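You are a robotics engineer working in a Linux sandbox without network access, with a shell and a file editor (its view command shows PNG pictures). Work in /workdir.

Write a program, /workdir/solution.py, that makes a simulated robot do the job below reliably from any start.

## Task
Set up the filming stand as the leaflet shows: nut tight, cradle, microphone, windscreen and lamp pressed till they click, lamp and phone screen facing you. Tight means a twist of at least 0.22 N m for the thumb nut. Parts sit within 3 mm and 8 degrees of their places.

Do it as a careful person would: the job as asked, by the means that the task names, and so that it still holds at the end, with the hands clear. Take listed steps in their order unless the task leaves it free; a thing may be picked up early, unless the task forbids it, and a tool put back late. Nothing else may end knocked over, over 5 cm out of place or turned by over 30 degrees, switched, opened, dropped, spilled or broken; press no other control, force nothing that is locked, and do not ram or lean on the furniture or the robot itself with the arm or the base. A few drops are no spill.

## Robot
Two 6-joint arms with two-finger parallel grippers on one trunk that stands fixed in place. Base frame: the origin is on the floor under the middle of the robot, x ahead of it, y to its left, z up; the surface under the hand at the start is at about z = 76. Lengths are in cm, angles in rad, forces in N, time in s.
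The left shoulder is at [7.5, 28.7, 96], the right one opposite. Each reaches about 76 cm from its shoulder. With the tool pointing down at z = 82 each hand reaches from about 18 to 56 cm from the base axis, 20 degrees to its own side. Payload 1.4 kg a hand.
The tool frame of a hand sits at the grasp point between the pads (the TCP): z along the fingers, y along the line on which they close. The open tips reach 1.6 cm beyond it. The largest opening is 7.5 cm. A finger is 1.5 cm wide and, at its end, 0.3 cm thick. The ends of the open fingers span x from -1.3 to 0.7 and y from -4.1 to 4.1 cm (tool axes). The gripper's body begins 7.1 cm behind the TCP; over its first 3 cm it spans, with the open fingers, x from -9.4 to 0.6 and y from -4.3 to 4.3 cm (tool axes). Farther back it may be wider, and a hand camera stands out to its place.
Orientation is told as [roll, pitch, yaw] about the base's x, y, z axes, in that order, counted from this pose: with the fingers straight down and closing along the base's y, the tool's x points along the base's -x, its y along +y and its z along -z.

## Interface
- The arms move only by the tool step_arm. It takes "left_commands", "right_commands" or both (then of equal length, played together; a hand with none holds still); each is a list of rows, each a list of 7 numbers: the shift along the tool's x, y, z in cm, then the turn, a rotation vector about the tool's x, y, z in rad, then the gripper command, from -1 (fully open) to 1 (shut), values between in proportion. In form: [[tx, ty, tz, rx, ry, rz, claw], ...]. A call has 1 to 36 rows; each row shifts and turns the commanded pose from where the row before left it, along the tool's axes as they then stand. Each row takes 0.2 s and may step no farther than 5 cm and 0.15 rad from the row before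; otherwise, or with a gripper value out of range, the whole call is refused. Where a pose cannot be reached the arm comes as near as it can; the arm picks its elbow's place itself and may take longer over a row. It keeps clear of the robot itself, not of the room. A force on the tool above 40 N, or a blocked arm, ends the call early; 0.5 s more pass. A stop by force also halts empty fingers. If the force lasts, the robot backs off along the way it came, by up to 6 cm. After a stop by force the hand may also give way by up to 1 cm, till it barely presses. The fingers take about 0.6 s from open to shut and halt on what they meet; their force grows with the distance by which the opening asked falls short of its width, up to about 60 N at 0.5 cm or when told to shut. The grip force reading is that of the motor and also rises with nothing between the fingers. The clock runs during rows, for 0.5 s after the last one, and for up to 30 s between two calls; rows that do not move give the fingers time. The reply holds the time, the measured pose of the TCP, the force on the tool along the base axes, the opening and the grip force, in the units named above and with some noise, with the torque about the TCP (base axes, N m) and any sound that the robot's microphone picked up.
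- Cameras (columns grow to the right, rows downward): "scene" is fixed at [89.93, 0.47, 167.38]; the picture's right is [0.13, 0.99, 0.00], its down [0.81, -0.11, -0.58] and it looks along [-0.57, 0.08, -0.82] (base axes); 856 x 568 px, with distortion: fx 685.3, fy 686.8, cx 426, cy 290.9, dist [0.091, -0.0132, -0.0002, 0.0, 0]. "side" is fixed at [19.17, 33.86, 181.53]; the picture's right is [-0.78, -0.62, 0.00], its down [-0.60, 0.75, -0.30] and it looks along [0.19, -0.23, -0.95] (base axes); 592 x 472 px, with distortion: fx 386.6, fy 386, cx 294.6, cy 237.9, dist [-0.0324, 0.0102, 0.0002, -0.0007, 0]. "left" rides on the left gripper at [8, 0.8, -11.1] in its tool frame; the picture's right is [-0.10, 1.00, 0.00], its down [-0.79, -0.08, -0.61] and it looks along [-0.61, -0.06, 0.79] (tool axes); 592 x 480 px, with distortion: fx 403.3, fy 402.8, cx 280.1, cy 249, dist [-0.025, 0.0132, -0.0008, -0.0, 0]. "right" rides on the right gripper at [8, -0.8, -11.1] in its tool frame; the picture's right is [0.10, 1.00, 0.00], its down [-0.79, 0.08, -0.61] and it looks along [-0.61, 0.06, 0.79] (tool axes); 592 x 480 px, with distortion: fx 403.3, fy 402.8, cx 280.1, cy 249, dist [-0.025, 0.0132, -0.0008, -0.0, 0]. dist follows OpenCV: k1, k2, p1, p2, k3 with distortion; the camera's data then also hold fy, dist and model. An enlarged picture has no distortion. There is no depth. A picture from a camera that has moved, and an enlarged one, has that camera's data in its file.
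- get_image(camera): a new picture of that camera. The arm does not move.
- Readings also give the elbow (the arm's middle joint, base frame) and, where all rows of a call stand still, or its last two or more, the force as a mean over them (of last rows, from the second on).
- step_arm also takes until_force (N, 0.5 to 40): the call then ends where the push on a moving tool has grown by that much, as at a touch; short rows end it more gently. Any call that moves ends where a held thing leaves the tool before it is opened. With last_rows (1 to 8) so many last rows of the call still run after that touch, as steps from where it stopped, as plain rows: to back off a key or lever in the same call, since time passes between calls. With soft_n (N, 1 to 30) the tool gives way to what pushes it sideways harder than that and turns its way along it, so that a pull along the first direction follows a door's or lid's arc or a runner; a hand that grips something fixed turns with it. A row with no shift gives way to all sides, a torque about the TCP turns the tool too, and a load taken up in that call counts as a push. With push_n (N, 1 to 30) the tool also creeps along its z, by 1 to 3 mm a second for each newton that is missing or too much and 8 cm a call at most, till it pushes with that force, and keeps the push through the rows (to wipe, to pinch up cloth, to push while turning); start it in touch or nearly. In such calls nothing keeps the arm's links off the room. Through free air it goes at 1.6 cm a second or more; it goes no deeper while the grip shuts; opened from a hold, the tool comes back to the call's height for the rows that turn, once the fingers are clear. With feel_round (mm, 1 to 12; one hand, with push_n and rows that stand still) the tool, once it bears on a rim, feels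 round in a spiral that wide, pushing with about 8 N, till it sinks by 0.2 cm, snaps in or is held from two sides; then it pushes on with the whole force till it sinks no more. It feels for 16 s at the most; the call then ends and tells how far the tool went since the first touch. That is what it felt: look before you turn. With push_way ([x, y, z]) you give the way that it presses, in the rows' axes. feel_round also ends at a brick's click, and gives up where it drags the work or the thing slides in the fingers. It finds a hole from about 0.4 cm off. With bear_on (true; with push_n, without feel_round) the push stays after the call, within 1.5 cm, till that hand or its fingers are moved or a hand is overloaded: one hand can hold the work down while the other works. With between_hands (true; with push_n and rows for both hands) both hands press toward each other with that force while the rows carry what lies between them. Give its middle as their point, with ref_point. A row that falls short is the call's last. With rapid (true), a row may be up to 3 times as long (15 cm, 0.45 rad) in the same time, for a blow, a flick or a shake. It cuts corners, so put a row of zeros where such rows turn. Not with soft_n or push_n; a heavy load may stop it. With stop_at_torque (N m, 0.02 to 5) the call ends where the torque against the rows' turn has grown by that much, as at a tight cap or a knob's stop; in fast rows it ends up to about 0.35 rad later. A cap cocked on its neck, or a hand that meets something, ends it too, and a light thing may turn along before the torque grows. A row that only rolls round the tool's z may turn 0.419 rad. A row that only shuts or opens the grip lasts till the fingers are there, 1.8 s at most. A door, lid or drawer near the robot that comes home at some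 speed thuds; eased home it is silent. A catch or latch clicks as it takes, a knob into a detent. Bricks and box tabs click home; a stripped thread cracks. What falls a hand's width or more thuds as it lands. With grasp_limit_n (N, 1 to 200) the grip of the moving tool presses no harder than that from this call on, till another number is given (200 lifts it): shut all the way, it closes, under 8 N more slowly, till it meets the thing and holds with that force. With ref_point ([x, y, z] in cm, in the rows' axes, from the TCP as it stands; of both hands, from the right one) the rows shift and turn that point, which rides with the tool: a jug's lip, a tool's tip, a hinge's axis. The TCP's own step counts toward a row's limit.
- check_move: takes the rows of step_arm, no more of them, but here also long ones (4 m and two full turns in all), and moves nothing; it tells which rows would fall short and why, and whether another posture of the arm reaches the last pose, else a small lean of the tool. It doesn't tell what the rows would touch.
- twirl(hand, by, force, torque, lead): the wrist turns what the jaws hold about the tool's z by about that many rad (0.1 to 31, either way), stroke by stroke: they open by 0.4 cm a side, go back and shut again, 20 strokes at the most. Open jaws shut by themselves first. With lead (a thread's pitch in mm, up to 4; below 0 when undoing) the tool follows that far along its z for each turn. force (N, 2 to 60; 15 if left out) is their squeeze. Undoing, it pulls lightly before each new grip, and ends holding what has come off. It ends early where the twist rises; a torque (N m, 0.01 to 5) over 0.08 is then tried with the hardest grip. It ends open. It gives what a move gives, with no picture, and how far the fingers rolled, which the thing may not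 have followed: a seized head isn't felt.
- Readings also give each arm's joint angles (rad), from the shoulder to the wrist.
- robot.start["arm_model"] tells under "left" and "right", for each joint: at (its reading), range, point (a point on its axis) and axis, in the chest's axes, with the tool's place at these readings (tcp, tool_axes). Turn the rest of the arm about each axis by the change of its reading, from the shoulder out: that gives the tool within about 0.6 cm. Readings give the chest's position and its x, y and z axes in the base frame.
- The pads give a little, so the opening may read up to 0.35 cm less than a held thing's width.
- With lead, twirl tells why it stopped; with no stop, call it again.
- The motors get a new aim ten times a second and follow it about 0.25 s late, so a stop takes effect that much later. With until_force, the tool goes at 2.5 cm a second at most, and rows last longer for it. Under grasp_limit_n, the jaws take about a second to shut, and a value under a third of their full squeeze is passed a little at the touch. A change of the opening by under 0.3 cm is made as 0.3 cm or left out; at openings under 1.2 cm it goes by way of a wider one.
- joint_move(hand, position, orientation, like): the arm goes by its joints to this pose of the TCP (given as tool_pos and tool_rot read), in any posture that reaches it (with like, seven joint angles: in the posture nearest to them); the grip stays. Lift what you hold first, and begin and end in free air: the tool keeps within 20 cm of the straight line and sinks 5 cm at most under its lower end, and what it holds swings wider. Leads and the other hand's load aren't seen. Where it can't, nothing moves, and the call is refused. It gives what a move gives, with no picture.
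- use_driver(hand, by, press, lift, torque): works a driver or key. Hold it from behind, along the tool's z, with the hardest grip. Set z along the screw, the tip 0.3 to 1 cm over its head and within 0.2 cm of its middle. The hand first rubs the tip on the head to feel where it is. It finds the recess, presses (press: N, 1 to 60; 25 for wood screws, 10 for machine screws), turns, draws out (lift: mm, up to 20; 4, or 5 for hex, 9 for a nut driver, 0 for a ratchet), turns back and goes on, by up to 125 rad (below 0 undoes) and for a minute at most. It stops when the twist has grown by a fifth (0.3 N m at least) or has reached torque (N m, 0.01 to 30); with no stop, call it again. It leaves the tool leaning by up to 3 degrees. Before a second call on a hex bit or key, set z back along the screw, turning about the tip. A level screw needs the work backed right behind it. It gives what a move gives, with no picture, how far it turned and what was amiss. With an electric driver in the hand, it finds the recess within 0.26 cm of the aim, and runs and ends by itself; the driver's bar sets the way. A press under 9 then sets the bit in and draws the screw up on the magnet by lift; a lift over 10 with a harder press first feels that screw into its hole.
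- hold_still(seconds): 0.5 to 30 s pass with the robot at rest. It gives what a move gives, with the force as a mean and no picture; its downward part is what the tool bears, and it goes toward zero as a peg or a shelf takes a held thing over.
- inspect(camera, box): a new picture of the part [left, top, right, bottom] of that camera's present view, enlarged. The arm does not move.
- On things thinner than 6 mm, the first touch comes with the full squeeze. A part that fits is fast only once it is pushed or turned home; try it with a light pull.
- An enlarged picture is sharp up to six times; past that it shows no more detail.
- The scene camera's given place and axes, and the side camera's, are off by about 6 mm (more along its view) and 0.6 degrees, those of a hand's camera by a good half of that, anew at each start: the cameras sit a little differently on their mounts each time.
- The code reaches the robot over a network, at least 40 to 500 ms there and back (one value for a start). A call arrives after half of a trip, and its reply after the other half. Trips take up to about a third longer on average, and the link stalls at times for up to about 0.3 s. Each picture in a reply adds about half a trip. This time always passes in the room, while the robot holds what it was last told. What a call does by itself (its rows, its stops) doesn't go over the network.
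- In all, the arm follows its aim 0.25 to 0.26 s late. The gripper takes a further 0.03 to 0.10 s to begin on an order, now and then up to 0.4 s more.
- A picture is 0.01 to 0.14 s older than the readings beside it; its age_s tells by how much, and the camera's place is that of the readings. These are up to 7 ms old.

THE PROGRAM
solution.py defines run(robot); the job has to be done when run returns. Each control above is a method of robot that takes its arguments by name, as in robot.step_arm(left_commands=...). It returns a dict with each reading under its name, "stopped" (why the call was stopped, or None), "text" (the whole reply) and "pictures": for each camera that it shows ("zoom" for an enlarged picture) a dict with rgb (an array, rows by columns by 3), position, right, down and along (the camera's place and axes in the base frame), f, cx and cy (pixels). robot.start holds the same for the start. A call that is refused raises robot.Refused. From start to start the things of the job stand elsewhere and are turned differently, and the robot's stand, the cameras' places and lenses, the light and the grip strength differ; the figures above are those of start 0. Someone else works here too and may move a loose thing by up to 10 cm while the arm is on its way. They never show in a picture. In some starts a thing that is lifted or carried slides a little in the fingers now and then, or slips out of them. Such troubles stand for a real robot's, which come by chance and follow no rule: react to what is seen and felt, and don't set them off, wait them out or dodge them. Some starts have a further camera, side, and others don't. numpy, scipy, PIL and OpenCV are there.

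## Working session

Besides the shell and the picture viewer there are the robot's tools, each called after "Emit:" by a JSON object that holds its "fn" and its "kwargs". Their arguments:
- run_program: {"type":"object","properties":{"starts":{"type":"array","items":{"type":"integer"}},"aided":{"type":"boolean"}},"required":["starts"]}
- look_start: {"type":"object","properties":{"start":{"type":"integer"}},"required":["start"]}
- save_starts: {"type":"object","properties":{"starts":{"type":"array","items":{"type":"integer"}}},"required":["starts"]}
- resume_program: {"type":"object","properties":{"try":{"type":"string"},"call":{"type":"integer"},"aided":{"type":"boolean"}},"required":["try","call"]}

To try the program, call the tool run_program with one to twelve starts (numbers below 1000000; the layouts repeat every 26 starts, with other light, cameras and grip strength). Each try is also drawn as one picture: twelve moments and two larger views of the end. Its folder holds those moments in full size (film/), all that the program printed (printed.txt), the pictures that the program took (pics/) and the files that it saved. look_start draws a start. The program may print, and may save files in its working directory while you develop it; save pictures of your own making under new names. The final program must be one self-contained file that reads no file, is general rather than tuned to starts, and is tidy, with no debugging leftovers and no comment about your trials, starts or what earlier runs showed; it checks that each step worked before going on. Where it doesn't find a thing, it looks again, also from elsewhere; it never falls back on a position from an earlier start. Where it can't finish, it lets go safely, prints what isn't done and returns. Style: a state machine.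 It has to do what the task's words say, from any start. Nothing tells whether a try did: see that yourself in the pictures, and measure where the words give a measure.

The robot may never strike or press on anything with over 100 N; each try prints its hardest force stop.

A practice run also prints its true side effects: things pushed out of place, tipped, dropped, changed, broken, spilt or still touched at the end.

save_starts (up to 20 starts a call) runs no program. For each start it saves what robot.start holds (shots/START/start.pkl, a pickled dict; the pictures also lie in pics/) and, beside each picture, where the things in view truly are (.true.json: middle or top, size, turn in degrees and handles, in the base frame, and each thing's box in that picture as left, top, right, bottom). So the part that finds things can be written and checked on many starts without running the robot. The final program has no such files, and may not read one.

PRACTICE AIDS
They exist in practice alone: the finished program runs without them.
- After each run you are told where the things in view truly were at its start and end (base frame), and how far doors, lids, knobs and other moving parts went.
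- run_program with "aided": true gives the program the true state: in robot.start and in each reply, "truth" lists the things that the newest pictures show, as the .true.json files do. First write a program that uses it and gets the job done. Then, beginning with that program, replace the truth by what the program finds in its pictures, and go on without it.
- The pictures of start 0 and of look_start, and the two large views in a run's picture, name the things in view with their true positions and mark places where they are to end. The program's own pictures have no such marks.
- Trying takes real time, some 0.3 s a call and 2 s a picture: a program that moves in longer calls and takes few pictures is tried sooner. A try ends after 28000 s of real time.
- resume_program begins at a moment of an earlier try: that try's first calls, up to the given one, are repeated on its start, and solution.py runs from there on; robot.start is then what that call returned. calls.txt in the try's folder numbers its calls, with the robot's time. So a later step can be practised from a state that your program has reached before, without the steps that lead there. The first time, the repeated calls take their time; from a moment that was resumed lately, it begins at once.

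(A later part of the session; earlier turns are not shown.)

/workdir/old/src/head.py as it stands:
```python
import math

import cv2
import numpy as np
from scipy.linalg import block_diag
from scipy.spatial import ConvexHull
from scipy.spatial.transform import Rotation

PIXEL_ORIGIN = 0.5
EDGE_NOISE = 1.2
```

View /workdir/v/m.png

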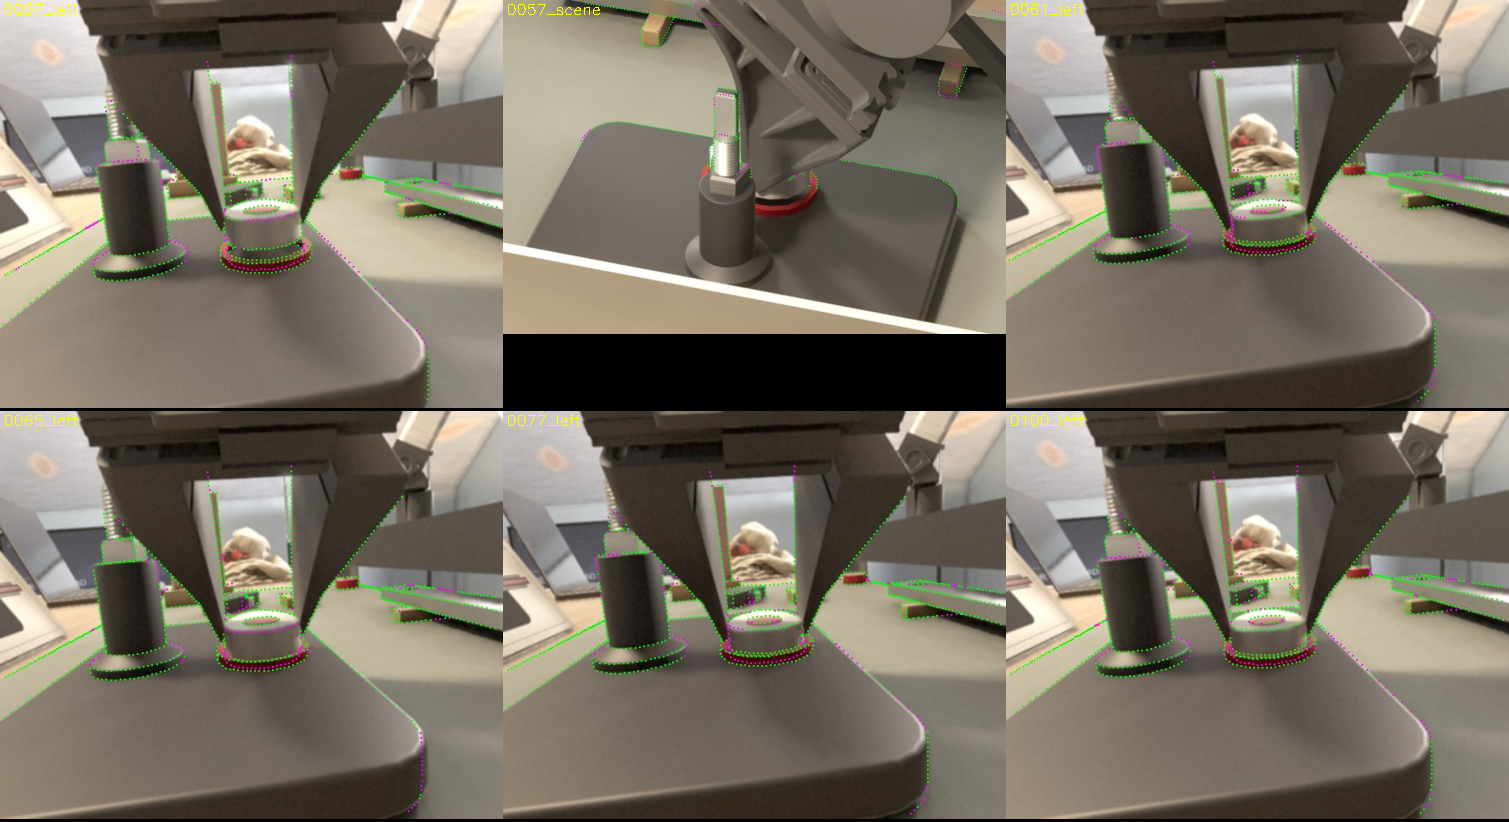

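```bash
cd /workdir && wc -l src/*.py dev.py && cat mk.sh build.sh lg.sh && ls runs | tail -20
```

```text
   165 src/arm.py
   108 src/belief.py
    94 src/grasp.py
    41 src/hand.py
    20 src/head.py
   372 src/job.py
   145 src/kin.py
    80 src/parts.py
   249 src/plan.py
   148 src/shape.py
   253 src/vision.py
   241 src/world.py
   139 dev.py
  2055 total
#!/bin/bash
# mk.sh "python cfg statements" [extra files]
cd /workdir; echo "$1" > v/cfg.py; shift; ./build.sh dev.py v/cfg.py "$@"
#!/bin/bash
# build.sh [extra files] -> solution.py
cd /workdir; F=""; for f in head kin shape parts hand grasp belief vision arm world plan job; do [ -f src/$f.py ] && F="$F src/$f.py"; done; cat $F "$@" > solution.py; python3 -m py_compile solution.py
#!/bin/bash
# lg.sh run [from] [to] : compact log
f=$(ls -d /workdir/runs/$1*/ | head -1)log.txt
sed 's/ sd \[.*//; s/\[\([a-z]*:[0-9.]* *\)*\] //; s/  */ /g; s/\[ /[/g' $f | sed -n "${2:-1},${3:-999}p" | cut -c1-${W:-200}
015_start0
015_start1
016_start1
017_start1
018_start1
019_start1
020_start1
021_start1
022_start1
023_start1
024_start1
025_start1
026_start1
027_start2
027_start3
027_start4
027_start5
027_start6
027_start7
028_start5
```

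```bash
cd /workdir && cat src/job.py
```

```text
# ---------------------------------------------------------------- the job

STILL = (0.02, 0.4)  # doubts (cm, degrees) of any part, then of a resting one and of a held one, ever wider
RESTING = [([0.25, 0.25, 0.04], [1, 1, 4]), ([0.9, 0.9, 0.2], [6, 6, 14])]
HELD = [(0.12, 2.5), (0.45, 10), (0.8, [10, 30, 10])]
PITCH, TIGHT = 0.175, 0.38  # the nut's thread, and the twist (N m, with the wrist's friction) at which it is left
PHASE = np.linspace(0, math.pi, 21)[1:]
WIGGLE = (pose(0.35 * np.sin(PHASE)[:, None] * np.c_[np.cos(5 * PHASE), np.sin(5 * PHASE), 0 * PHASE])
          @ turn(Z, 2.5 * np.sin(PHASE) * np.sin(7 * PHASE)))


class Job:
    """The state machine: each state does its work, checks it and returns the next state."""

    def __init__(self, robot):
        self.world = World(robot)
        self.todo, self.grasps, self.setbacks, self.checks = list(STEPS), {}, 0, 0
        self.begin_step()

    def run(self, state):
        while state:
            try:
                state = state()
            except (Setback, self.world.robot.Refused) as trouble:
                print(f'{self.step.part if self.todo else "at the end"}: {trouble}')
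                self.setbacks += 1
                state = self.recover if self.setbacks < 10 and self.todo else self.finish if self.setbacks < 14 else None
        print('Not done: ' + ', '.join(step.part for step in self.todo) if self.todo else 'The stand is set up.')

    def begin_step(self):
        self.move, self.shunned, self.setbacks, self.plans = None, [], 0, 0
        for arm in self.world.arms.values():
            arm.clicked = False

    @property
    def step(self):
        return self.todo[0]

    @property
    def thing(self):
        return self.world.things[self.step.part]

    def seats(self, step):
        """The poses in which a part is home."""
        return self.world.things[step.on].T @ step.seat @ turn(Z, np.arange(step.turns) * 360 / step.turns)

    def above(self, height, like=None):
        """The pose this far over the seat that is turned most like the part."""
        seats = self.seats(self.step)
        return seats[angle_between(seats, self.thing.T if like is None else like).argmin()] @ pose(height * Z)

    def offset(self):
        return apply(inv(self.above(0)), self.thing.position)

    def is_in(self, height, within=0.2):
        """Whether the part stands on its seat's axis, no higher than this."""
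        (x, y, z), tilt = self.offset(), angle_between(self.above(0), self.thing.T)
        return math.hypot(x, y) < within and -0.5 < z < height + within and tilt < self.step.sway + 180 / self.step.turns * (self.step.turns > 2)

    # -------- moves that several states share

    def go(self, arm, T):
        goal = arm.joints_for(T)
        if arm.sweep(goal - arm.q) > 0.5:
            arm.travel(free_way(self.world, arm, goal))

    def park(self, arm):
        T = tool_pose([20, 36 * arm.sign, 101], -12 * arm.sign, 15)
        if length(arm.hand.position - T[:3, 3]) > 4:
            self.go(arm, T)

    def vantage(self, arm, T, load=None):
        """The pose near a given one from which the hand has the most room to come or go."""
        poses = np.array([raised(backed(T, 0 if load else back), up) for back, up in ((2, 2), (0, 3), (3, 0), (1, 1), (0, 1.5), (0, 0))])
        q = arm.joints_for(poses)
        room = clearance(arm.placed(q, arm.width), self.world.obstacles([load]), 2.0)
        return poses[np.argmax(room - np.arange(len(poses)) * 0.15 - 20 * np.maximum(0.06 - arm.chain.margin(q), 0))]

    def sight(self, arm, doubts, others=0, at_seat=False):
        """Measures the part anew, with this hand's camera and so many others."""
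        world, thing = self.world, self.thing
        point, holder = thing.position if at_seat else apply(thing.T, thing.shape.middle), world.holder(thing)
        views = world.look([arm.side] + world.watchers(thing, point, arm.side)[:others], point, 5.5, thing)
        quality, turned = world.measure(thing, views, doubts, holder.hand.T if holder else None)
        if turned:
            raise Setback('it lies the other way round')
        if quality < 0.35 and others < 3:
            self.sight(arm, doubts + (HELD if holder else RESTING)[1:], 3, at_seat)
        elif quality < 0.35:
            if not holder:
                world.missing.add(thing)
            raise Setback('it does not show where it was')

    def reach_for(self, arm, grasp):
        """Brings the open fingers round the part; tells whether it lay as it was thought to."""
        thing, doubts = self.thing, HELD if self.world.holder(self.thing) else RESTING
        planned = thing.T @ grasp.T
        arm.grip(grasp.width + PLAY)
        self.go(arm, self.vantage(arm, backed(planned, grasp.depth)))
        self.sight(arm, doubts, 1)
        for back in (grasp.depth - 0.7, 0):
            target = thing.T @ grasp.T
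            if length(target[:3, 3] - planned[:3, 3]) > 0.8 or angle_between(target, planned) > 6:
                return False
            arm.settle(backed(target, back), within=0.2, degrees=2, tries=2)
            self.sight(arm, [STILL, doubts[0]])
        arm.settle(thing.T @ grasp.T, within=0.15, degrees=2, tries=3)
        return True

    def hold(self, arm, grasp):
        """Shuts the fingers on the part and checks that they have it."""
        arm.grip(0, self.step.squeeze)
        if not max(grasp.width - 1.1, 0.3) < arm.width < grasp.width + 0.35:
            raise Setback('the fingers missed it')
        self.thing.put(arm.hand, self.thing.T).loosen(*HELD[0], arm.hand.T)

    def let_go(self, arm, grasp, parent, play=PLAY):
        """Opens the fingers and backs away."""
        self.thing.put(parent, self.thing.T)
        arm.grip(grasp.width + play)
        self.back_off(arm, grasp.depth)

    def back_off(self, arm, depth):
        out = backed(arm.hand.T, depth)
        path = np.vstack([arm.line(out, 0.8), arm.joints_for(self.vantage(arm, out))])
        arm.follow(path[np.r_[True, np.minimum.accumulate(arm.chain.margin(path[1:])) > 0.02]])

    def carry(self, arm, T):
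        """Takes the held part to a pose, or to somewhat above it."""
        self.park(self.world.other(arm))
        self.go(arm, self.vantage(arm, T @ inv(self.thing.value), self.thing))

    def steer(self, arm, T, **limits):
        """Brings the held part to a pose."""
        arm.settle(T @ inv(self.thing.value), self.thing.position, **limits)

    def bear(self, arm, force, shifts):
        """Presses the held part down where it is, while it is shifted about."""
        poses = self.above(self.offset()[2]) @ shifts @ inv(self.thing.value)
        arm.follow(arm.joints_for(poses), arm.winding(-force * Z, self.thing.position))

    def sink(self, arm, floor):
        """Lowers the held part toward a height over its seat, and wiggles it where it sticks."""
        for _ in range(8):
            aim = max(self.offset()[2] - 1.5, floor - 0.2)
            arm.follow(arm.line(self.above(aim) @ inv(self.thing.value), 0.25), 0)
            stuck = self.offset()[2]
            if stuck > aim + 0.35 or aim < floor:
                for force in (2.0, 4.0):
                    if self.offset()[2] > max(floor + 0.08, stuck - 0.3):
                        self.bear(arm, force, WIGGLE)
                if self.offset()[2] > stuck - 0.3 or self.offset()[2] < floor + 0.15:
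                    break
        if arm.load.any():
            self.bear(arm, 0.5, pose(np.zeros((2, 3))))

    def snug(self, arm):
        """Twists the nut with a firm grip; tells whether it bore the twist that makes it tight."""
        arm.grip(0, 45)
        axis, twists = pose(self.thing.position), [0.0]
        while len(twists) < 20 and np.mean(twists[-2:]) < TIGHT:
            wound = arm.winding(np.zeros(3), axis[:3, 3], -min(25 + 8 * len(twists), 52) * Z)
            arm.follow(arm.joints_for(axis @ turn(Z, [-0.6, -1.2]) @ inv(axis) @ arm.hand.T), wound)
            twists.append(arm.torque[2])
        arm.follow([arm.q], 0)
        return np.mean(twists[-2:]) >= TIGHT

    # -------- states

    def survey(self):
        world = self.world
        pictures = world.robot.start['pictures']
        views = [View(pictures[name], world.lenses[name].camera) for name in world.fixed + list(HANDS)]
        if not world.find_board(views):
            raise Setback('the board is not in sight')
        for arm, view in zip(world.arms.values(), views[-2:]):
            world.learn(view, arm.fingers)
        for arm in world.arms.values():
            self.park(arm)
        world.find([world.things[name] for name in LOOSE], world.look(world.lenses))
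        return self.plan

    def plan(self):
        world, step, thing = self.world, self.step, self.thing
        self.plans += 1
        if self.plans > 30:
            return self.finish
        if thing in world.missing:
            return self.search
        if step.fasten == 'tighten' and self.is_in(step.snug) and not world.holder(thing):
            return self.tighten
        if thing.name not in self.grasps:
            self.grasps[thing.name] = usable_grasps(thing, world.arms['left'])
        seats = raised(self.seats(step), step.snug * (step.fasten == 'tighten'))
        self.move = Route(world, step, self.grasps[thing.name], seats, self.shunned).solve()
        if not world.holder(thing):
            return self.pick
        return self.seat if not self.move.onward else self.hand_over if self.move.aloft else self.set_down

    def search(self):
        world = self.world
        for arm in world.arms.values():
            self.park(arm)
        world.find([self.thing], world.look(world.lenses))
        if self.thing in world.missing:
            raise Setback('it is not in sight')
        return self.plan

    def pick(self):
        arm, grasp = self.move.hold
        self.park(self.world.other(arm))
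        if not self.reach_for(arm, grasp):
            self.back_off(arm, 1.0)
            return self.plan
        self.hold(arm, grasp)
        if self.step.fasten == 'press' and self.is_in(self.step.snug):
            return self.press
        arm.follow(arm.line(raised(arm.hand.T, LIFT), 0.6))
        self.sight(arm, HELD, 1)
        return self.plan

    def hand_over(self):
        (giver, given), (taker, taken) = self.move.hold, self.move.onward.hold
        self.park(taker)
        self.go(giver, self.move.goal @ inv(self.thing.value))
        if not self.reach_for(taker, taken):
            self.back_off(taker, 1.0)
            return self.plan
        self.hold(taker, taken)
        giver.grip(given.width + PLAY)
        self.back_off(giver, given.depth)
        self.sight(taker, HELD, 1)
        return self.plan

    def set_down(self):
        (arm, grasp), goal = self.move.hold, self.move.goal
        self.carry(arm, raised(goal, 1.5))
        self.sight(arm, HELD)
        self.steer(arm, raised(goal, 0.6), within=0.2, tries=2)
        arm.follow(arm.line(raised(goal, -0.1) @ inv(self.thing.value), 0.25), 0)
        self.let_go(arm, grasp, self.world.board)
        self.world.rest(self.thing, goal)
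        self.sight(arm, RESTING)
        return self.plan

    def seat(self):
        step, arm, height = self.step, self.move.hold.arm, self.step.entry
        self.world.things['foot'].loosen([0.05, 0.05, 0], [0, 0, 0.4])
        self.carry(arm, self.above(height + 1.0, self.move.goal))
        self.sight(arm, HELD, 1, True)
        for attempt in range(4):
            self.steer(arm, self.above(height + 0.3), tries=3)
            self.sight(arm, [STILL, *HELD], 2, True)
            self.steer(arm, self.above(height + 0.25), tries=2)
            self.sink(arm, step.snug)
            self.sight(arm, [(0.05, 1.0), *HELD[1:]], 1, True)
            if self.is_in(step.snug):
                return getattr(self, step.fasten or 'release')
            height = self.offset()[2]
        raise Setback('it does not go into its place')

    def press(self):
        thing, arm, force = self.thing, self.move.hold.arm, 3
        home, newton = arm.joints_for(raised(arm.hand.T, -self.offset()[2])), arm.winding(-Z, thing.position)
        while not arm.clicked and force < 27:
            force += 3
            arm.follow([home] * 3, np.outer(force - np.arange(3)[::-1], newton))
        arm.follow([home] * 6, np.outer(np.linspace(force, 1, 7)[1:], newton))
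        if not arm.clicked:
            self.sight(arm, HELD, 1, True)
            raise Setback('it did not click')
        thing.put(arm.hand, self.above(0))
        return self.release

    def tighten(self):
        """Runs the nut down with a grip so light that the fingers slip once it bears on the bar."""
        world, nut, bar, foot = self.world, self.thing, self.world.things['bar'], self.world.things['foot']
        if world.holder(nut):
            self.let_go(*self.move.hold, foot)
        hold, headings = widest_stroke(world, nut)
        (arm, grasp), turns = hold, turn(Z, np.linspace(headings[0], headings[-1], 2 + int(np.ptp(headings) / 7)))
        self.move, middle = Move(hold, nut.T, False, None), len(turns) // 2
        stroke = lambda: pose(nut.position) @ turns @ grasp.T
        self.park(world.other(arm))
        nut.put(foot, pose(nut.position) @ turns[middle])
        if not self.reach_for(arm, grasp):
            raise Setback('it is not on its thread')
        lead, at = PITCH * np.ptp(headings) / 360, middle
        for count in range(1, int(1.6 / lead)):
            arm.follow(arm.joints_for(stroke()[at::-1]))
            arm.grip(0, 9)
            arm.follow(arm.joints_for(raised(stroke(), -0.1)), 0)
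            twist, at = arm.torque[2], len(turns) - 1
            nut.put(foot, raised(nut.T, -lead))
            if count % 5 == 0 or self.offset()[2] < 0.12:
                bar.loosen(0.03, [3, 0.5, 1], foot.T @ STEPS[1].seat)
                self.sight(arm, [([0.03, 0.03, 0.15], 0.5)], 1)
            arm.grip(grasp.width + 1.1)
            if self.offset()[2] < (0.12 if twist > 0.16 or count % 5 == 0 else 0.0):
                arm.follow(arm.joints_for(stroke()[:middle - 1:-1]))
                if self.snug(arm):
                    return self.release
                arm.grip(grasp.width + 1.1)
                at = max(middle - 3, 0)
        raise Setback('it does not run down its thread')

    def release(self):
        (arm, grasp), step = self.move.hold, self.step
        self.let_go(arm, grasp, self.world.things[step.on], 0.8)
        self.sight(arm, [(0.1, [step.sway / 2, 2, 2]), (0.5, 10)], 1, True)
        if not self.is_in(step.sway / 70, 0.25):
            raise Setback('it did not stay in its place')
        self.todo.pop(0)
        self.begin_step()
        return self.plan if self.todo else self.check

    def check(self):
        """Looks the whole stand over, and takes up again any step that no longer holds."""
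        world = self.world
        for arm in world.arms.values():
            self.park(arm)
        self.checks += 1
        views = world.look(world.lenses, world.things['nut'].position + 3 * Z, 19.0)
        for step in STEPS:
            self.todo.insert(0, step)
            if world.measure(self.thing, views, [(0.05, 1.0), (0.5, 8)])[0] < 0.2 < world.shown(self.thing, views):
                world.missing.add(self.thing)
            elif self.is_in(0, 0.3):
                self.todo.pop(0)
        self.todo.reverse()
        return self.plan if self.todo and self.checks < 3 else None

    def recover(self):
        """Takes stock of what the hands hold, and brings them out of tight places."""
        world, thing = self.world, self.thing
        holder = world.holder(thing)
        if self.move:
            self.shunned.append((self.move.hold.arm, self.move.hold.grasp.T))
        if holder:
            holder.grip(0, self.step.squeeze)
            if holder.width < 0.3:
                world.missing.add(thing.put(world.board, thing.T))
        for arm in world.arms.values():
            if arm is world.holder(thing):
                over_seat = length(self.offset()[:2]) < 2
                rise = min(self.step.entry + 1.5 - self.offset()[2] if over_seat else LIFT, world.board.position[2] + 20 - thing.position[2])
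                if rise > 0.5:
                    arm.follow(arm.line(raised(arm.hand.T, rise), 0.5))
            elif clearance(arm.placed(arm.q[None], arm.width), world.obstacles(), 2.5)[0] < 2.5:
                arm.grip(min(max(arm.width, self.move.hold.grasp.width if self.move else 0) + 0.8, OPEN))
                self.back_off(arm, 3.5)
        self.move = None
        return self.plan

    def finish(self):
        """Gives up: puts down what is held and takes the hands away."""
        world = self.world
        holder = self.todo and world.holder(self.thing)
        if holder:
            drop = apply(self.thing.T, self.thing.shape.cloud)[:, 2].min() - world.board.position[2]
            with contextlib.suppress(Setback):
                holder.follow(holder.line(raised(holder.hand.T, -drop), 0.5), 0)
            self.let_go(holder, Grasp(None, holder.width, 0), world.board)
        for arm in world.arms.values():
            self.park(arm)


def run(robot):
    job = Job(robot)
    job.run(job.survey)
```

```bash
cd /workdir && cat src/head.py src/kin.py src/parts.py src/hand.py src/grasp.py
```

```text
"""Sets up the filming stand with two soft arms.

Every thing, camera and arm has a pose in one shared estimate (Belief), which is corrected by fitting the
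things' edges to pictures (Fit). Arm drives a hand to a true pose against its joints' friction, Planner picks
grasps and ways, and Job is the state machine that works through the leaflet. Lengths are in cm.
"""
import contextlib
import functools
import itertools
import math
from collections import namedtuple

import cv2
import numpy as np
from scipy.spatial import ConvexHull, cKDTree
from scipy.spatial.transform import Rotation

HANDS = ('left', 'right')
X, Y, Z = np.eye(3)
TOOL_DOWN = np.diag([-1.0, 1.0, -1.0])


# ---------------------------------------------------------------- geometry (all of it takes stacks as well)

def skew(v):
    K = np.zeros(np.shape(v) + (3,))
    K[..., [2, 0, 1], [1, 2, 0]] = v
    return K - K.swapaxes(-1, -2)


def rot(vector):
    """Rotation matrix of a rotation vector."""
    K, half_turns = skew(vector), np.linalg.norm(vector, axis=-1)[..., None, None] / math.pi
    return np.eye(3) + np.sinc(half_turns) * K + 0.5 * np.sinc(half_turns / 2) ** 2 * K @ K


def rotvec(matrix):
    return Rotation.from_matrix(matrix).as_rotvec()


def pose(position=(0, 0, 0), rotation=np.eye(3)):
    T = np.zeros(np.broadcast_shapes(np.shape(position)[:-1], np.shape(rotation)[:-2]) + (4, 4))
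    T[..., :3, :3], T[..., :3, 3], T[..., 3, 3] = rotation, position, 1
    return T


def turn(axis, degrees):
    """Pose of a turn about an axis through the origin."""
    return pose(rotation=rot(np.radians(degrees)[..., None] * axis))


def inv(T):
    R = T[..., :3, :3].swapaxes(-1, -2)
    return pose(-(R @ T[..., :3, 3:])[..., 0], R)


def apply(T, points):
    """Points moved by a pose; a stack of poses gives a stack of point lists."""
    shift = T[..., :3, 3] if T.ndim == 2 or np.ndim(points) == 1 else T[..., None, :3, 3]
    return np.asarray(points, float) @ T[..., :3, :3].swapaxes(-1, -2) + shift


def screw(twist):
    """Pose reached along a twist (shift at the origin, rotation vector)."""
    K, angle = skew(twist[..., 3:]), np.linalg.norm(twist[..., 3:], axis=-1)[..., None, None] + 1e-4
    V = np.eye(3) + (1 - np.cos(angle)) / angle ** 2 * K + (angle - np.sin(angle)) / angle ** 3 * K @ K
    return pose((V @ twist[..., :3, None])[..., 0], rot(twist[..., 3:]))


def adjoint(T):
    """Takes twists from a pose's own axes to those that it is given in."""
    A = np.zeros((6, 6))
    A[:3, :3] = A[3:, 3:] = T[:3, :3]
    A[:3, 3:] = skew(T[:3, 3]) @ T[:3, :3]
    return A


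def between(A, B, shares):
    """Poses on the straight way from A to B."""
    shares = np.asarray(shares, float)[..., None]
    spin = rotvec(B[:3, :3] @ A[:3, :3].T)
    return pose(A[:3, 3] + shares * (B[:3, 3] - A[:3, 3]), rot(shares * spin) @ A[:3, :3])


def angle_between(A, B):
    cosine = ((A[..., :3, :3] * B[..., :3, :3]).sum((-1, -2)) - 1) / 2
    return np.degrees(np.arccos(np.clip(cosine, -1, 1)))


def length(v):
    return np.linalg.norm(v, axis=-1)


def unit(v):
    return np.asarray(v, float) / np.maximum(length(v), 1e-12)[..., None]


def wrap(angle):
    return (angle + math.pi) % (2 * math.pi) - math.pi


def tool_pose(position, heading=0.0, lean=0.0, roll=0.0):
    """Tool that leans from straight down toward the heading and is then rolled about its z (degrees)."""
    return pose(position) @ turn(Z, heading) @ turn(-Y, lean) @ pose(rotation=TOOL_DOWN) @ turn(Z, roll)


class Chain:
    """Kinematics of one arm, from the robot's own arm model."""
    USED = [0, 1, 3, 4, 5, 6]

    def __init__(self, model, chest):
        self.zero = np.array(model['at'])[self.USED]
        self.limits = np.array(model['range'])[self.USED]
        self.points = np.array(model['point'])[self.USED] + chest
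        self.axes = unit(np.array(model['axis'])[self.USED])
        u, _, vt = np.linalg.svd(np.array(model['tool_axes']).T)
        self.tool = pose(np.array(model['tcp']) + chest, u @ vt)
        a, b = self.axes[4:]
        self.wrist = self.points[4] + a * np.linalg.lstsq(np.c_[a, -b], self.points[5] - self.points[4], rcond=None)[0][0]

    def links(self, q):
        """The motion of each link from the model's posture."""
        R = rot((q - self.zero)[..., None] * self.axes)
        links = pose(self.points - (R @ self.points[..., None])[..., 0], R)
        for k in range(1, 6):
            links[..., k, :, :] = links[..., k - 1, :, :] @ links[..., k, :, :]
        return links

    def forward(self, q):
        return self.links(q)[..., 5, :, :] @ self.tool

    def twists(self, q):
        """The tool's twist for each joint's turn, as columns."""
        links = self.links(q)
        axes = (links[:, :3, :3] @ self.axes[..., None])[..., 0]
        points = (links[:, :3, :3] @ self.points[..., None])[..., 0] + links[:, :3, 3]
        return np.c_[np.cross(points, axes), axes].T

    def inverse(self, T):
        """Joint angles for a tool pose, elbow up; the elbow comes out straight where it is out of reach."""
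        p, w = self.points, self.axes
        radial = np.cross(w[1], Z)
        flat = lambda v: v @ radial - 1j * v[..., 2]
        motion = T @ inv(self.tool)
        wrist = apply(motion, self.wrist) - p[0]
        swing = wrap(np.arctan2(wrist[..., 1], wrist[..., 0]) - math.atan2(radial[1], radial[0]))
        back = rot(-swing[..., None] * Z)
        wrist, R = (back @ wrist[..., None])[..., 0] + p[0], back @ motion[..., :3, :3]
        pitch = np.angle(flat(R @ w[5]) / flat(w[5]))
        reach = flat(wrist - p[1]) - flat(self.wrist - p[3]) * np.exp(1j * pitch)
        upper, fore = flat(p[2] - p[1]), flat(p[3] - p[2])
        cosine = (abs(reach) ** 2 - abs(upper) ** 2 - abs(fore) ** 2) / (2 * abs(upper * fore))
        elbow = np.arccos(np.clip(cosine, -1, 1)) - np.angle(fore / upper)
        shoulder = np.angle(reach / (upper + fore * np.exp(1j * elbow)))
        R = rot(-pitch[..., None] * w[1]) @ R
        yaw = np.arctan2(R @ w[5] @ np.cross(w[4], w[5]), R @ w[5] @ w[5])
        spun = rot(-yaw[..., None] * w[4]) @ R @ w[4]
        roll = np.arctan2(spun @ np.cross(w[5], w[4]), spun @ w[4])
        q = self.zero + np.stack([swing * w[0][2], shoulder, elbow, pitch - shoulder - elbow, yaw, roll], -1)
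        return self.limits.mean(1) + wrap(q - self.limits.mean(1))

    def margin(self, q):
        """How far the joints keep from their ends, the elbow from straight and the wrist from its lock (rad)."""
        room = np.minimum(q - self.limits[:, 0], self.limits[:, 1] - q) - [0, 0, 0, 0, 0.2, 0]
        return np.minimum(room.min(-1), 0.6 * (q[..., 2] - 0.25))


# ---------------------------------------------------------------- the kit (z is up from each part's base)

POST, RING = np.array([2.8, 0, 0]), np.array([-2.8, 0, 1.43])  # on the foot
UPRIGHT = turn(-Y, 90)  # stands a slab on its edge, its face toward -x
EGG = np.array([[1.65 * math.sin(a) * (1 - 0.22 * math.cos(a)), -2.5 * math.cos(a)] for a in np.arange(16) * math.pi / 8])


def wedge(near, far, depth):
    return np.array([[depth, far], [-depth, near], [-depth, -near], [depth, -far]]) / 2


def board_shape():
    shape = Shape(1.0).loft(box((-17, 17), (-43, 43), (-0.9, 0)), METAL)
    for y in (7, -9):
        shape.loft(prism(rectangle(5.95, 0.95), [(0, 0), (0, 0.93), (0.1, 1.03)]), WOOD, pose([-12, y, 0]), base=METAL)
    for T, outline, hole in ((pose([-4, -22, 0]), rectangle(3.2, 4.4), rectangle(1.13, 1.13)),
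                             (pose([-4, 18, 0]), rectangle(3.2, 3.2), circle(0.47))):
        shape.loft(prism(outline, [(0, 0), (0, 1.21)]), WOOD, T, base=METAL).mark(hole, 1.21, DARK, METAL, T)
    shape.loft(prism(rectangle(9.2, 2.8), [(0, 0), (0, 2.2)]), WOOD, pose([7.5, -32, 0]), base=METAL)
    return shape.loft(lathe([(2.17, 0), (2.17, 1.18)]), WOOD, pose([7, 30, 0]), base=METAL)


def foot_shape():
    T = pose(POST)
    shape = Shape().loft(prism(rectangle(12, 19, 1.82), rounded(0, 1.43, 0.16)), DARK)
    shape.loft(lathe([(1.99, 1.43), (1.99, 1.82), (1.29, 2.23)]), DARK, T, base=DARK)
    shape.loft(lathe([(1.29, 2.23), (1.29, 5.97), (1.19, 6.07)]), DARK, T, base=DARK)
    shape.loft(prism(wedge(1.88, 1.15, 1.42), [(0, 6.07), (0, 6.76), (0.1, 7.03)]), METAL, T, base=DARK)
    shape.loft(lathe([(0.59, 7.03), (0.59, 9.0)]), METAL, T, base=METAL)
    shape.loft(prism(rectangle(0.545, 1.0), [(0, 9.2), (0, 11.25), (0.08, 11.4)]), METAL, T, base=METAL)
    rim = prism(EGG, [(-0.37, 0), (-0.37, 0.4), (-0.05, 0.4), (-0.05, 0), (0.3, 0)])
    return shape.loft(rim, [RED, RED, RED, DARK], pose(RING), solid=False, base=DARK)


def remote_shape():
    return Shape().loft(prism(EGG, [(0, 0), (0, 1.17)]), LIGHT).mark(circle(0.8) + [0, 0.71], 1.24, RED, LIGHT)


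def bar_shape():
    outline = np.array([[1.5, -15.9], [1.5, 11.3], [0.8, 11.9], [-0.8, 11.9], [-1.5, 11.3], [-1.5, -15.9]])
    shape = Shape().loft(prism(outline, [(0, 0), (0, 1)]), METAL)
    shape.mark(wedge(2.01, 1.26, 1.48), 1, DARK, METAL).mark(rectangle(1.15, 1.15) + [0, -13.47], 1, DARK, METAL)
    for radius, inside, outside in ((1.06, RED, METAL), (0.55, METAL, RED), (0.435, DARK, METAL)):
        shape.mark(circle(radius) + [0, 10.5], 1.02, inside, outside)
    return shape


def nut_shape():
    return Shape().loft(lathe([(1.61, 0), (1.73, 0.12), (1.73, 1.4), (1.61, 1.52)]), RED).mark(circle(0.62), 1.52, DARK, METAL)


def cradle_shape():
    shape = Shape().loft(prism(rectangle(1.59, 7.9), [(0, 0), (0, 3.16)]), DARK).mark(rectangle(0.92, 7.28), 3.16, DARK, METAL)
    return shape.loft(prism(rectangle(1.11, 1.11), [(0.07, -0.91), (0, -0.66), (0, 0)]), METAL)


def microphone_shape():
    body = lathe([(0.95, 0), (1.03, 0.08), (1.03, 3.02), (1.03, 3.33), (1.03, 3.94), (0.95, 4.02)])
    shape = Shape().loft(body, [DARK, DARK, RED, DARK, DARK]).loft(lathe([(0.29, -0.9), (0.36, -0.71), (0.36, 0)]), METAL)
    return shape.loft(lathe([(0.8, 4.02), (0.8, 5.78), (0.52, 6.22)]), METAL, base=DARK)


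def windscreen_shape():
    return Shape().loft(lathe([(1.5, 0), (1.7, 0.3), (1.7, 2.19), (1.55, 3.1), (1.09, 3.77), (0.05, 4.0)]), RED)


def phone_shape():
    return Shape().loft(prism(rectangle(14.52, 7.0), [(-0.06, -0.26), (0, 0.38), (0.1, 0.38)]), [RED, DARK], pose(7.35 * Z) @ UPRIGHT)


def lamp_shape():
    T = pose(11.35 * Z) @ UPRIGHT
    outer = [(7.72, -0.96), (7.92, -0.88), (8.0, -0.68), (8.0, 0.39), (8.0, 0.65), (7.88, 0.94), (7.59, 1.06)]
    rings = lathe([(5.89, -0.96), *outer, *[(13.61 - r, z) for r, z in outer[::-1]]], 64)
    shape = Shape(0.8).loft(rings, [DARK] * 4 + [LIGHT] * 7 + [DARK] * 3, T, solid=False, creases=False)
    for k in range(0, 64, 4):
        shape.solid(rings[[1, 3, 5, 7, 8, 10, 12, 14]][:, [k, (k + 4) % 64]].swapaxes(0, 1), T)
    return shape.loft(lathe([(1.18, 0), (1.18, 3.2)]), DARK)


# ---------------------------------------------------------------- the robot's own shapes

FINGER = np.array([  # sections from root to tip: pad and back on the camera's side, then back and pad on the far side
    [(0.70, 0.23, -5.20), (0.52, 2.62, -5.56), (-6.73, 1.20, -5.09), (-6.73, 0.34, -5.09)],
    [(0.70, 0.05, -1.50), (0.51, 0.76, -1.07), (-3.30, 0.50, -1.32), (-3.30, 0.10, -1.32)],
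    [(0.59, 0.00, 0.35), (0.48, 0.51, 0.42), (-1.87, 0.30, 0.25), (-1.87, 0.01, 0.25)],
    [(0.43, 0.00, 1.66), (0.50, 0.27, 1.69), (-0.61, 0.20, 1.66), (-0.61, 0.01, 1.66)]])
FINGER_ROOT = np.array([[(0.8, 0.3, -7.0), (0.8, 3.0, -7.0), (-9.4, 2.4, -7.0), (-9.4, 0.3, -7.0)],
                        [(0.8, 0.3, -5.7), (0.8, 3.0, -5.7), (-9.4, 2.4, -5.7), (-9.4, 0.3, -5.7)], FINGER[0]])
OPEN = 7.5


def finger_shape(side):
    rings, root = (r[:, ::side] * [1, side, 1] for r in (FINGER, FINGER_ROOT))
    shape = Shape(0.45).loft(rings, METAL, solid=False, creases=False)
    for k in range(len(rings) - 1):
        shape.solid(rings[k:k + 2])
    shape.grain = 1.0
    return shape.solid(root)


def palm_shape(camera):
    """Rail, motor and camera, in the tool's frame."""
    shape = Shape(1.0).solid(box((-9.2, 0.6), (-4.3, 4.3), (-9.0, -7.1))).solid(box((-10.0, -7.0), (-1.8, 1.8), (-12.0, -8.8)))
    shape.solid(rod((-4.4, 0, -8.8), (-4.4, 0, -21.0), 3.2))
    shape.solid(box((-1.1, 1.1), (-1.1, 1.1), (-2.3, -0.1)), camera)
    return shape.solid(rod((-2, 0, -11.8), apply(camera, -1.8 * Z), 0.6))


def link_shapes(chain):
    """Upper arm, forearm and wrist housing, where they lie in the arm model's posture."""
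    _, shoulder, elbow, pitch = chain.points[:4]
    across, outward = chain.axes[1], unit(chain.points[4] - chain.wrist)
    fore = unit(pitch - elbow)
    upper = Shape(2.5).solid(rod(shoulder, elbow, 4.2))
    forearm = Shape(2.0).solid(rod(elbow + 5 * np.cross(fore, across), pitch, 3.8)).solid(rod(elbow - 4 * across, elbow + 4 * across, 5.5))
    housing = Shape(1.2).solid(rod(pitch - 3.8 * across, pitch + 3.8 * across, 3.5))
    housing.solid(rod(chain.wrist + 3.3 * outward, chain.wrist + 9.5 * outward, 3.3))
    return upper, forearm, housing.solid(rod(pitch, chain.wrist + 5.5 * outward, 3.2))


# ---------------------------------------------------------------- the leaflet's steps, and how each part can be held

Grasp = namedtuple('Grasp', 'T width cost depth slack', defaults=[3.5, 0.0])  # T is the tool's pose in the part's frame
Step = namedtuple('Step', 'part on seat turns entry snug sway squeeze fasten')
LYING = turn(Y, 90)
RESTS = dict(remote=pose(), nut=pose(), windscreen=pose(),
             cradle=pose([-1.58, 0, 0.795]) @ LYING, microphone=pose([-2.0, 0, 1.03]) @ LYING)
STEPS = [  # seat on the part that bears it; turns that look alike; heights at which it meets and binds; tilt allowed; grip
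    Step('remote', 'foot', pose(RING), 1, 0.4, 0.0, 6, 20, None),
    Step('bar', 'foot', pose(POST + 6.07 * Z), 1, 5.33, 0.0, 18, 60, None),
    Step('nut', 'foot', pose(POST + 7.05 * Z), 24, 4.35, 1.05, 6, 20, 'tighten'),
    Step('cradle', 'bar', pose([0, -13.47, 1]), 2, 0.85, 0.58, 6, 45, 'press'),
    Step('microphone', 'bar', pose([0, 10.5, 1]), 24, 0.85, 0.5, 6, 45, 'press'),
    Step('windscreen', 'microphone', pose(4.02 * Z), 24, 2.25, 0.9, 7, 12, 'press'),
    Step('phone', 'cradle', pose(0.42 * Z), 1, 2.74, 0.0, 6, 40, None),
    Step('lamp', 'foot', pose(POST + 9.25 * Z), 1, 2.15, 0.9, 6, 50, 'press')]
LEANS = (-30, -15, 0, 12, 24, 34, 44)


def pinch(point, heading, lean, roll=0.0, deep=1.0):
    """The tool's pose with a point between its pads, this deep from their tips."""
    return tool_pose(point, heading, lean, roll) @ pose([0.1 + 0.3 * max(deep - 0.6, 0), 0, deep - 1.66])


def low_pinch(point, heading, lean, deep=0.6, tilt=0.0, width=0.0):
    """A pinch above a point, with the lower fingertip down at its height; tilt leans the hand toward one finger."""
    T = pose(point) @ turn(Z, heading) @ turn(X, tilt) @ pinch((0, 0, 0), 0, lean, deep=deep)
    tips = np.vstack([(FINGER.reshape(-1, 3) + Y * (width / 2 + 0.6)) * [1, side, 1] for side in (1, -1)])
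    rise = point[2] - apply(T, tips)[:, 2].min()
    return pose(-rise * T[:3, 2] / -T[2, 2] if tilt else rise * Z) @ T


def lean_cost(lean):
    return (max(lean - 20, 0) / 35) ** 2 + (min(lean, 0) / 35) ** 2


def remote_grasps():
    for heading, slant, lean in itertools.product((90, -90), (0, -15, 15), LEANS):
        yield Grasp(low_pinch([0, 0.45, 0.48], heading + slant, lean, 0.45), 3.31 + 0.015 * abs(slant), lean_cost(lean) + 0.4 * abs(slant))


def round_grasps(width, floor):
    for heading, lean in itertools.product(range(0, 360, 15), LEANS):
        yield Grasp(low_pinch([0, 0, floor], heading, lean, 0.7), width, lean_cost(lean))


def bar_grasps():
    for y, heading, lean in itertools.product((-5, -2.5, 0, 2.5), (90, -90), LEANS):
        yield Grasp(pinch([0, y, 0.5], heading, lean), 3.0, lean_cost(lean) + 0.1 * abs(y + 1))
    for y, heading, roll in itertools.product((-9, -6, -3.5, 3.5, 6), (-40, -20, 0, 20, 40), (90, -90)):
        yield Grasp(pinch([0, y, 0.5], heading, 90, roll, 1.2), 1.0, 0.5 + 0.1 * abs(y + 1))


def cradle_grasps():
    lying = inv(RESTS['cradle'])
    for y, heading, lean in itertools.product((-3.7, -3.35, -1.9, 1.9, 3.35, 3.7), (90, -90), LEANS):
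        yield Grasp(lying @ low_pinch([0, y, 0.25], heading, lean), 3.16, lean_cost(lean) + 0.03 * y * y + 2 * (abs(y) > 3.5))
    for y, heading, lean, tilt in itertools.product((-2.2, 2.2), (90, -90), (0, 24), (-16, 16)):
        yield Grasp(lying @ low_pinch([0, y, 0.2], heading, lean, tilt=tilt, width=3.5), 3.5, 6.0)
    for y, heading, lean in itertools.product((-2.6, 0, 2.6), (90, -90), range(-90, 91, 15)):
        yield Grasp(pinch([0, y, 1.9], heading, lean), 1.59, 0.4 * abs(y))


def microphone_grasps():
    lying = inv(RESTS['microphone'])
    for x, heading, lean in itertools.product((-0.6, 0.6, 1.4), (0, 180), (-40, *LEANS)):
        yield Grasp(lying @ low_pinch([x, 0, 0.22], heading, lean, 0.8), 2.06, 0.5 * lean_cost(lean) + 0.3 * abs(x))
    for x, heading, lean, tilt in itertools.product((-0.6, 1.0), (0, 180), (-20, 0, 24), (-18, 18)):
        yield Grasp(lying @ pose(1.03 * Z) @ turn(X, tilt) @ pose(-1.03 * Z) @ low_pinch([x, 0, 0.66], heading, lean, 0.5), 2.06, 3.0)
    for heading, lean in itertools.product((-25, 25, 155, 205), (-20, 0, 24, 40)):
        yield Grasp(lying @ low_pinch([0.3, 0, 0.22], heading, lean, 0.8), 2.9, 6.0)


def phone_grasps():
    points = [(y, z) for y in (-1.6, 1.6) for z in (3.0, 7.3, 10.3)] + [(0, 12.4)]
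    for (y, z), heading, lean in itertools.product(points, (90, -90), range(-150, 181, 20)):
        yield Grasp(pinch([0, y, z], heading, lean, deep=1.5), 0.8, 0.1 * math.hypot(y, z - 7.3))
    for z, heading, lean in itertools.product((7.3, 10.0, 12.5), (0, 180), range(-30, 91, 20)):
        yield Grasp(pinch([0, 0, z], heading, lean), 7.2, 2.0 + 0.1 * abs(z - 7.3))


def lamp_grasps():
    for hour in (0, 1, 2, 3, 4, 5, 7, 8, 9, 10, 11):
        dial, cost = pose(11.35 * Z) @ turn(X, 30 * hour), 1.2 * abs(math.sin(hour * math.pi / 6))
        for heading, lean in itertools.product((90, -90), range(-60, 61, 15)):
            yield Grasp(dial @ pinch([0, 0, 6.8], heading, lean, deep=1.2), 2.02, cost + 0.3)
        for heading, roll in itertools.product((-30, -20, -10, 0, 10, 20, 30), (90, -90)):
            yield Grasp(dial @ pinch([0, 0, 6.75], heading, 90, roll, 0.6) @ pose(0.5 * X), 2.5, cost + 0.5)


GRASPS = dict(remote=remote_grasps, bar=bar_grasps, nut=lambda: round_grasps(3.46, 0.3), cradle=cradle_grasps,
              microphone=microphone_grasps, windscreen=lambda: round_grasps(3.4, 0.6), phone=phone_grasps, lamp=lamp_grasps)
```

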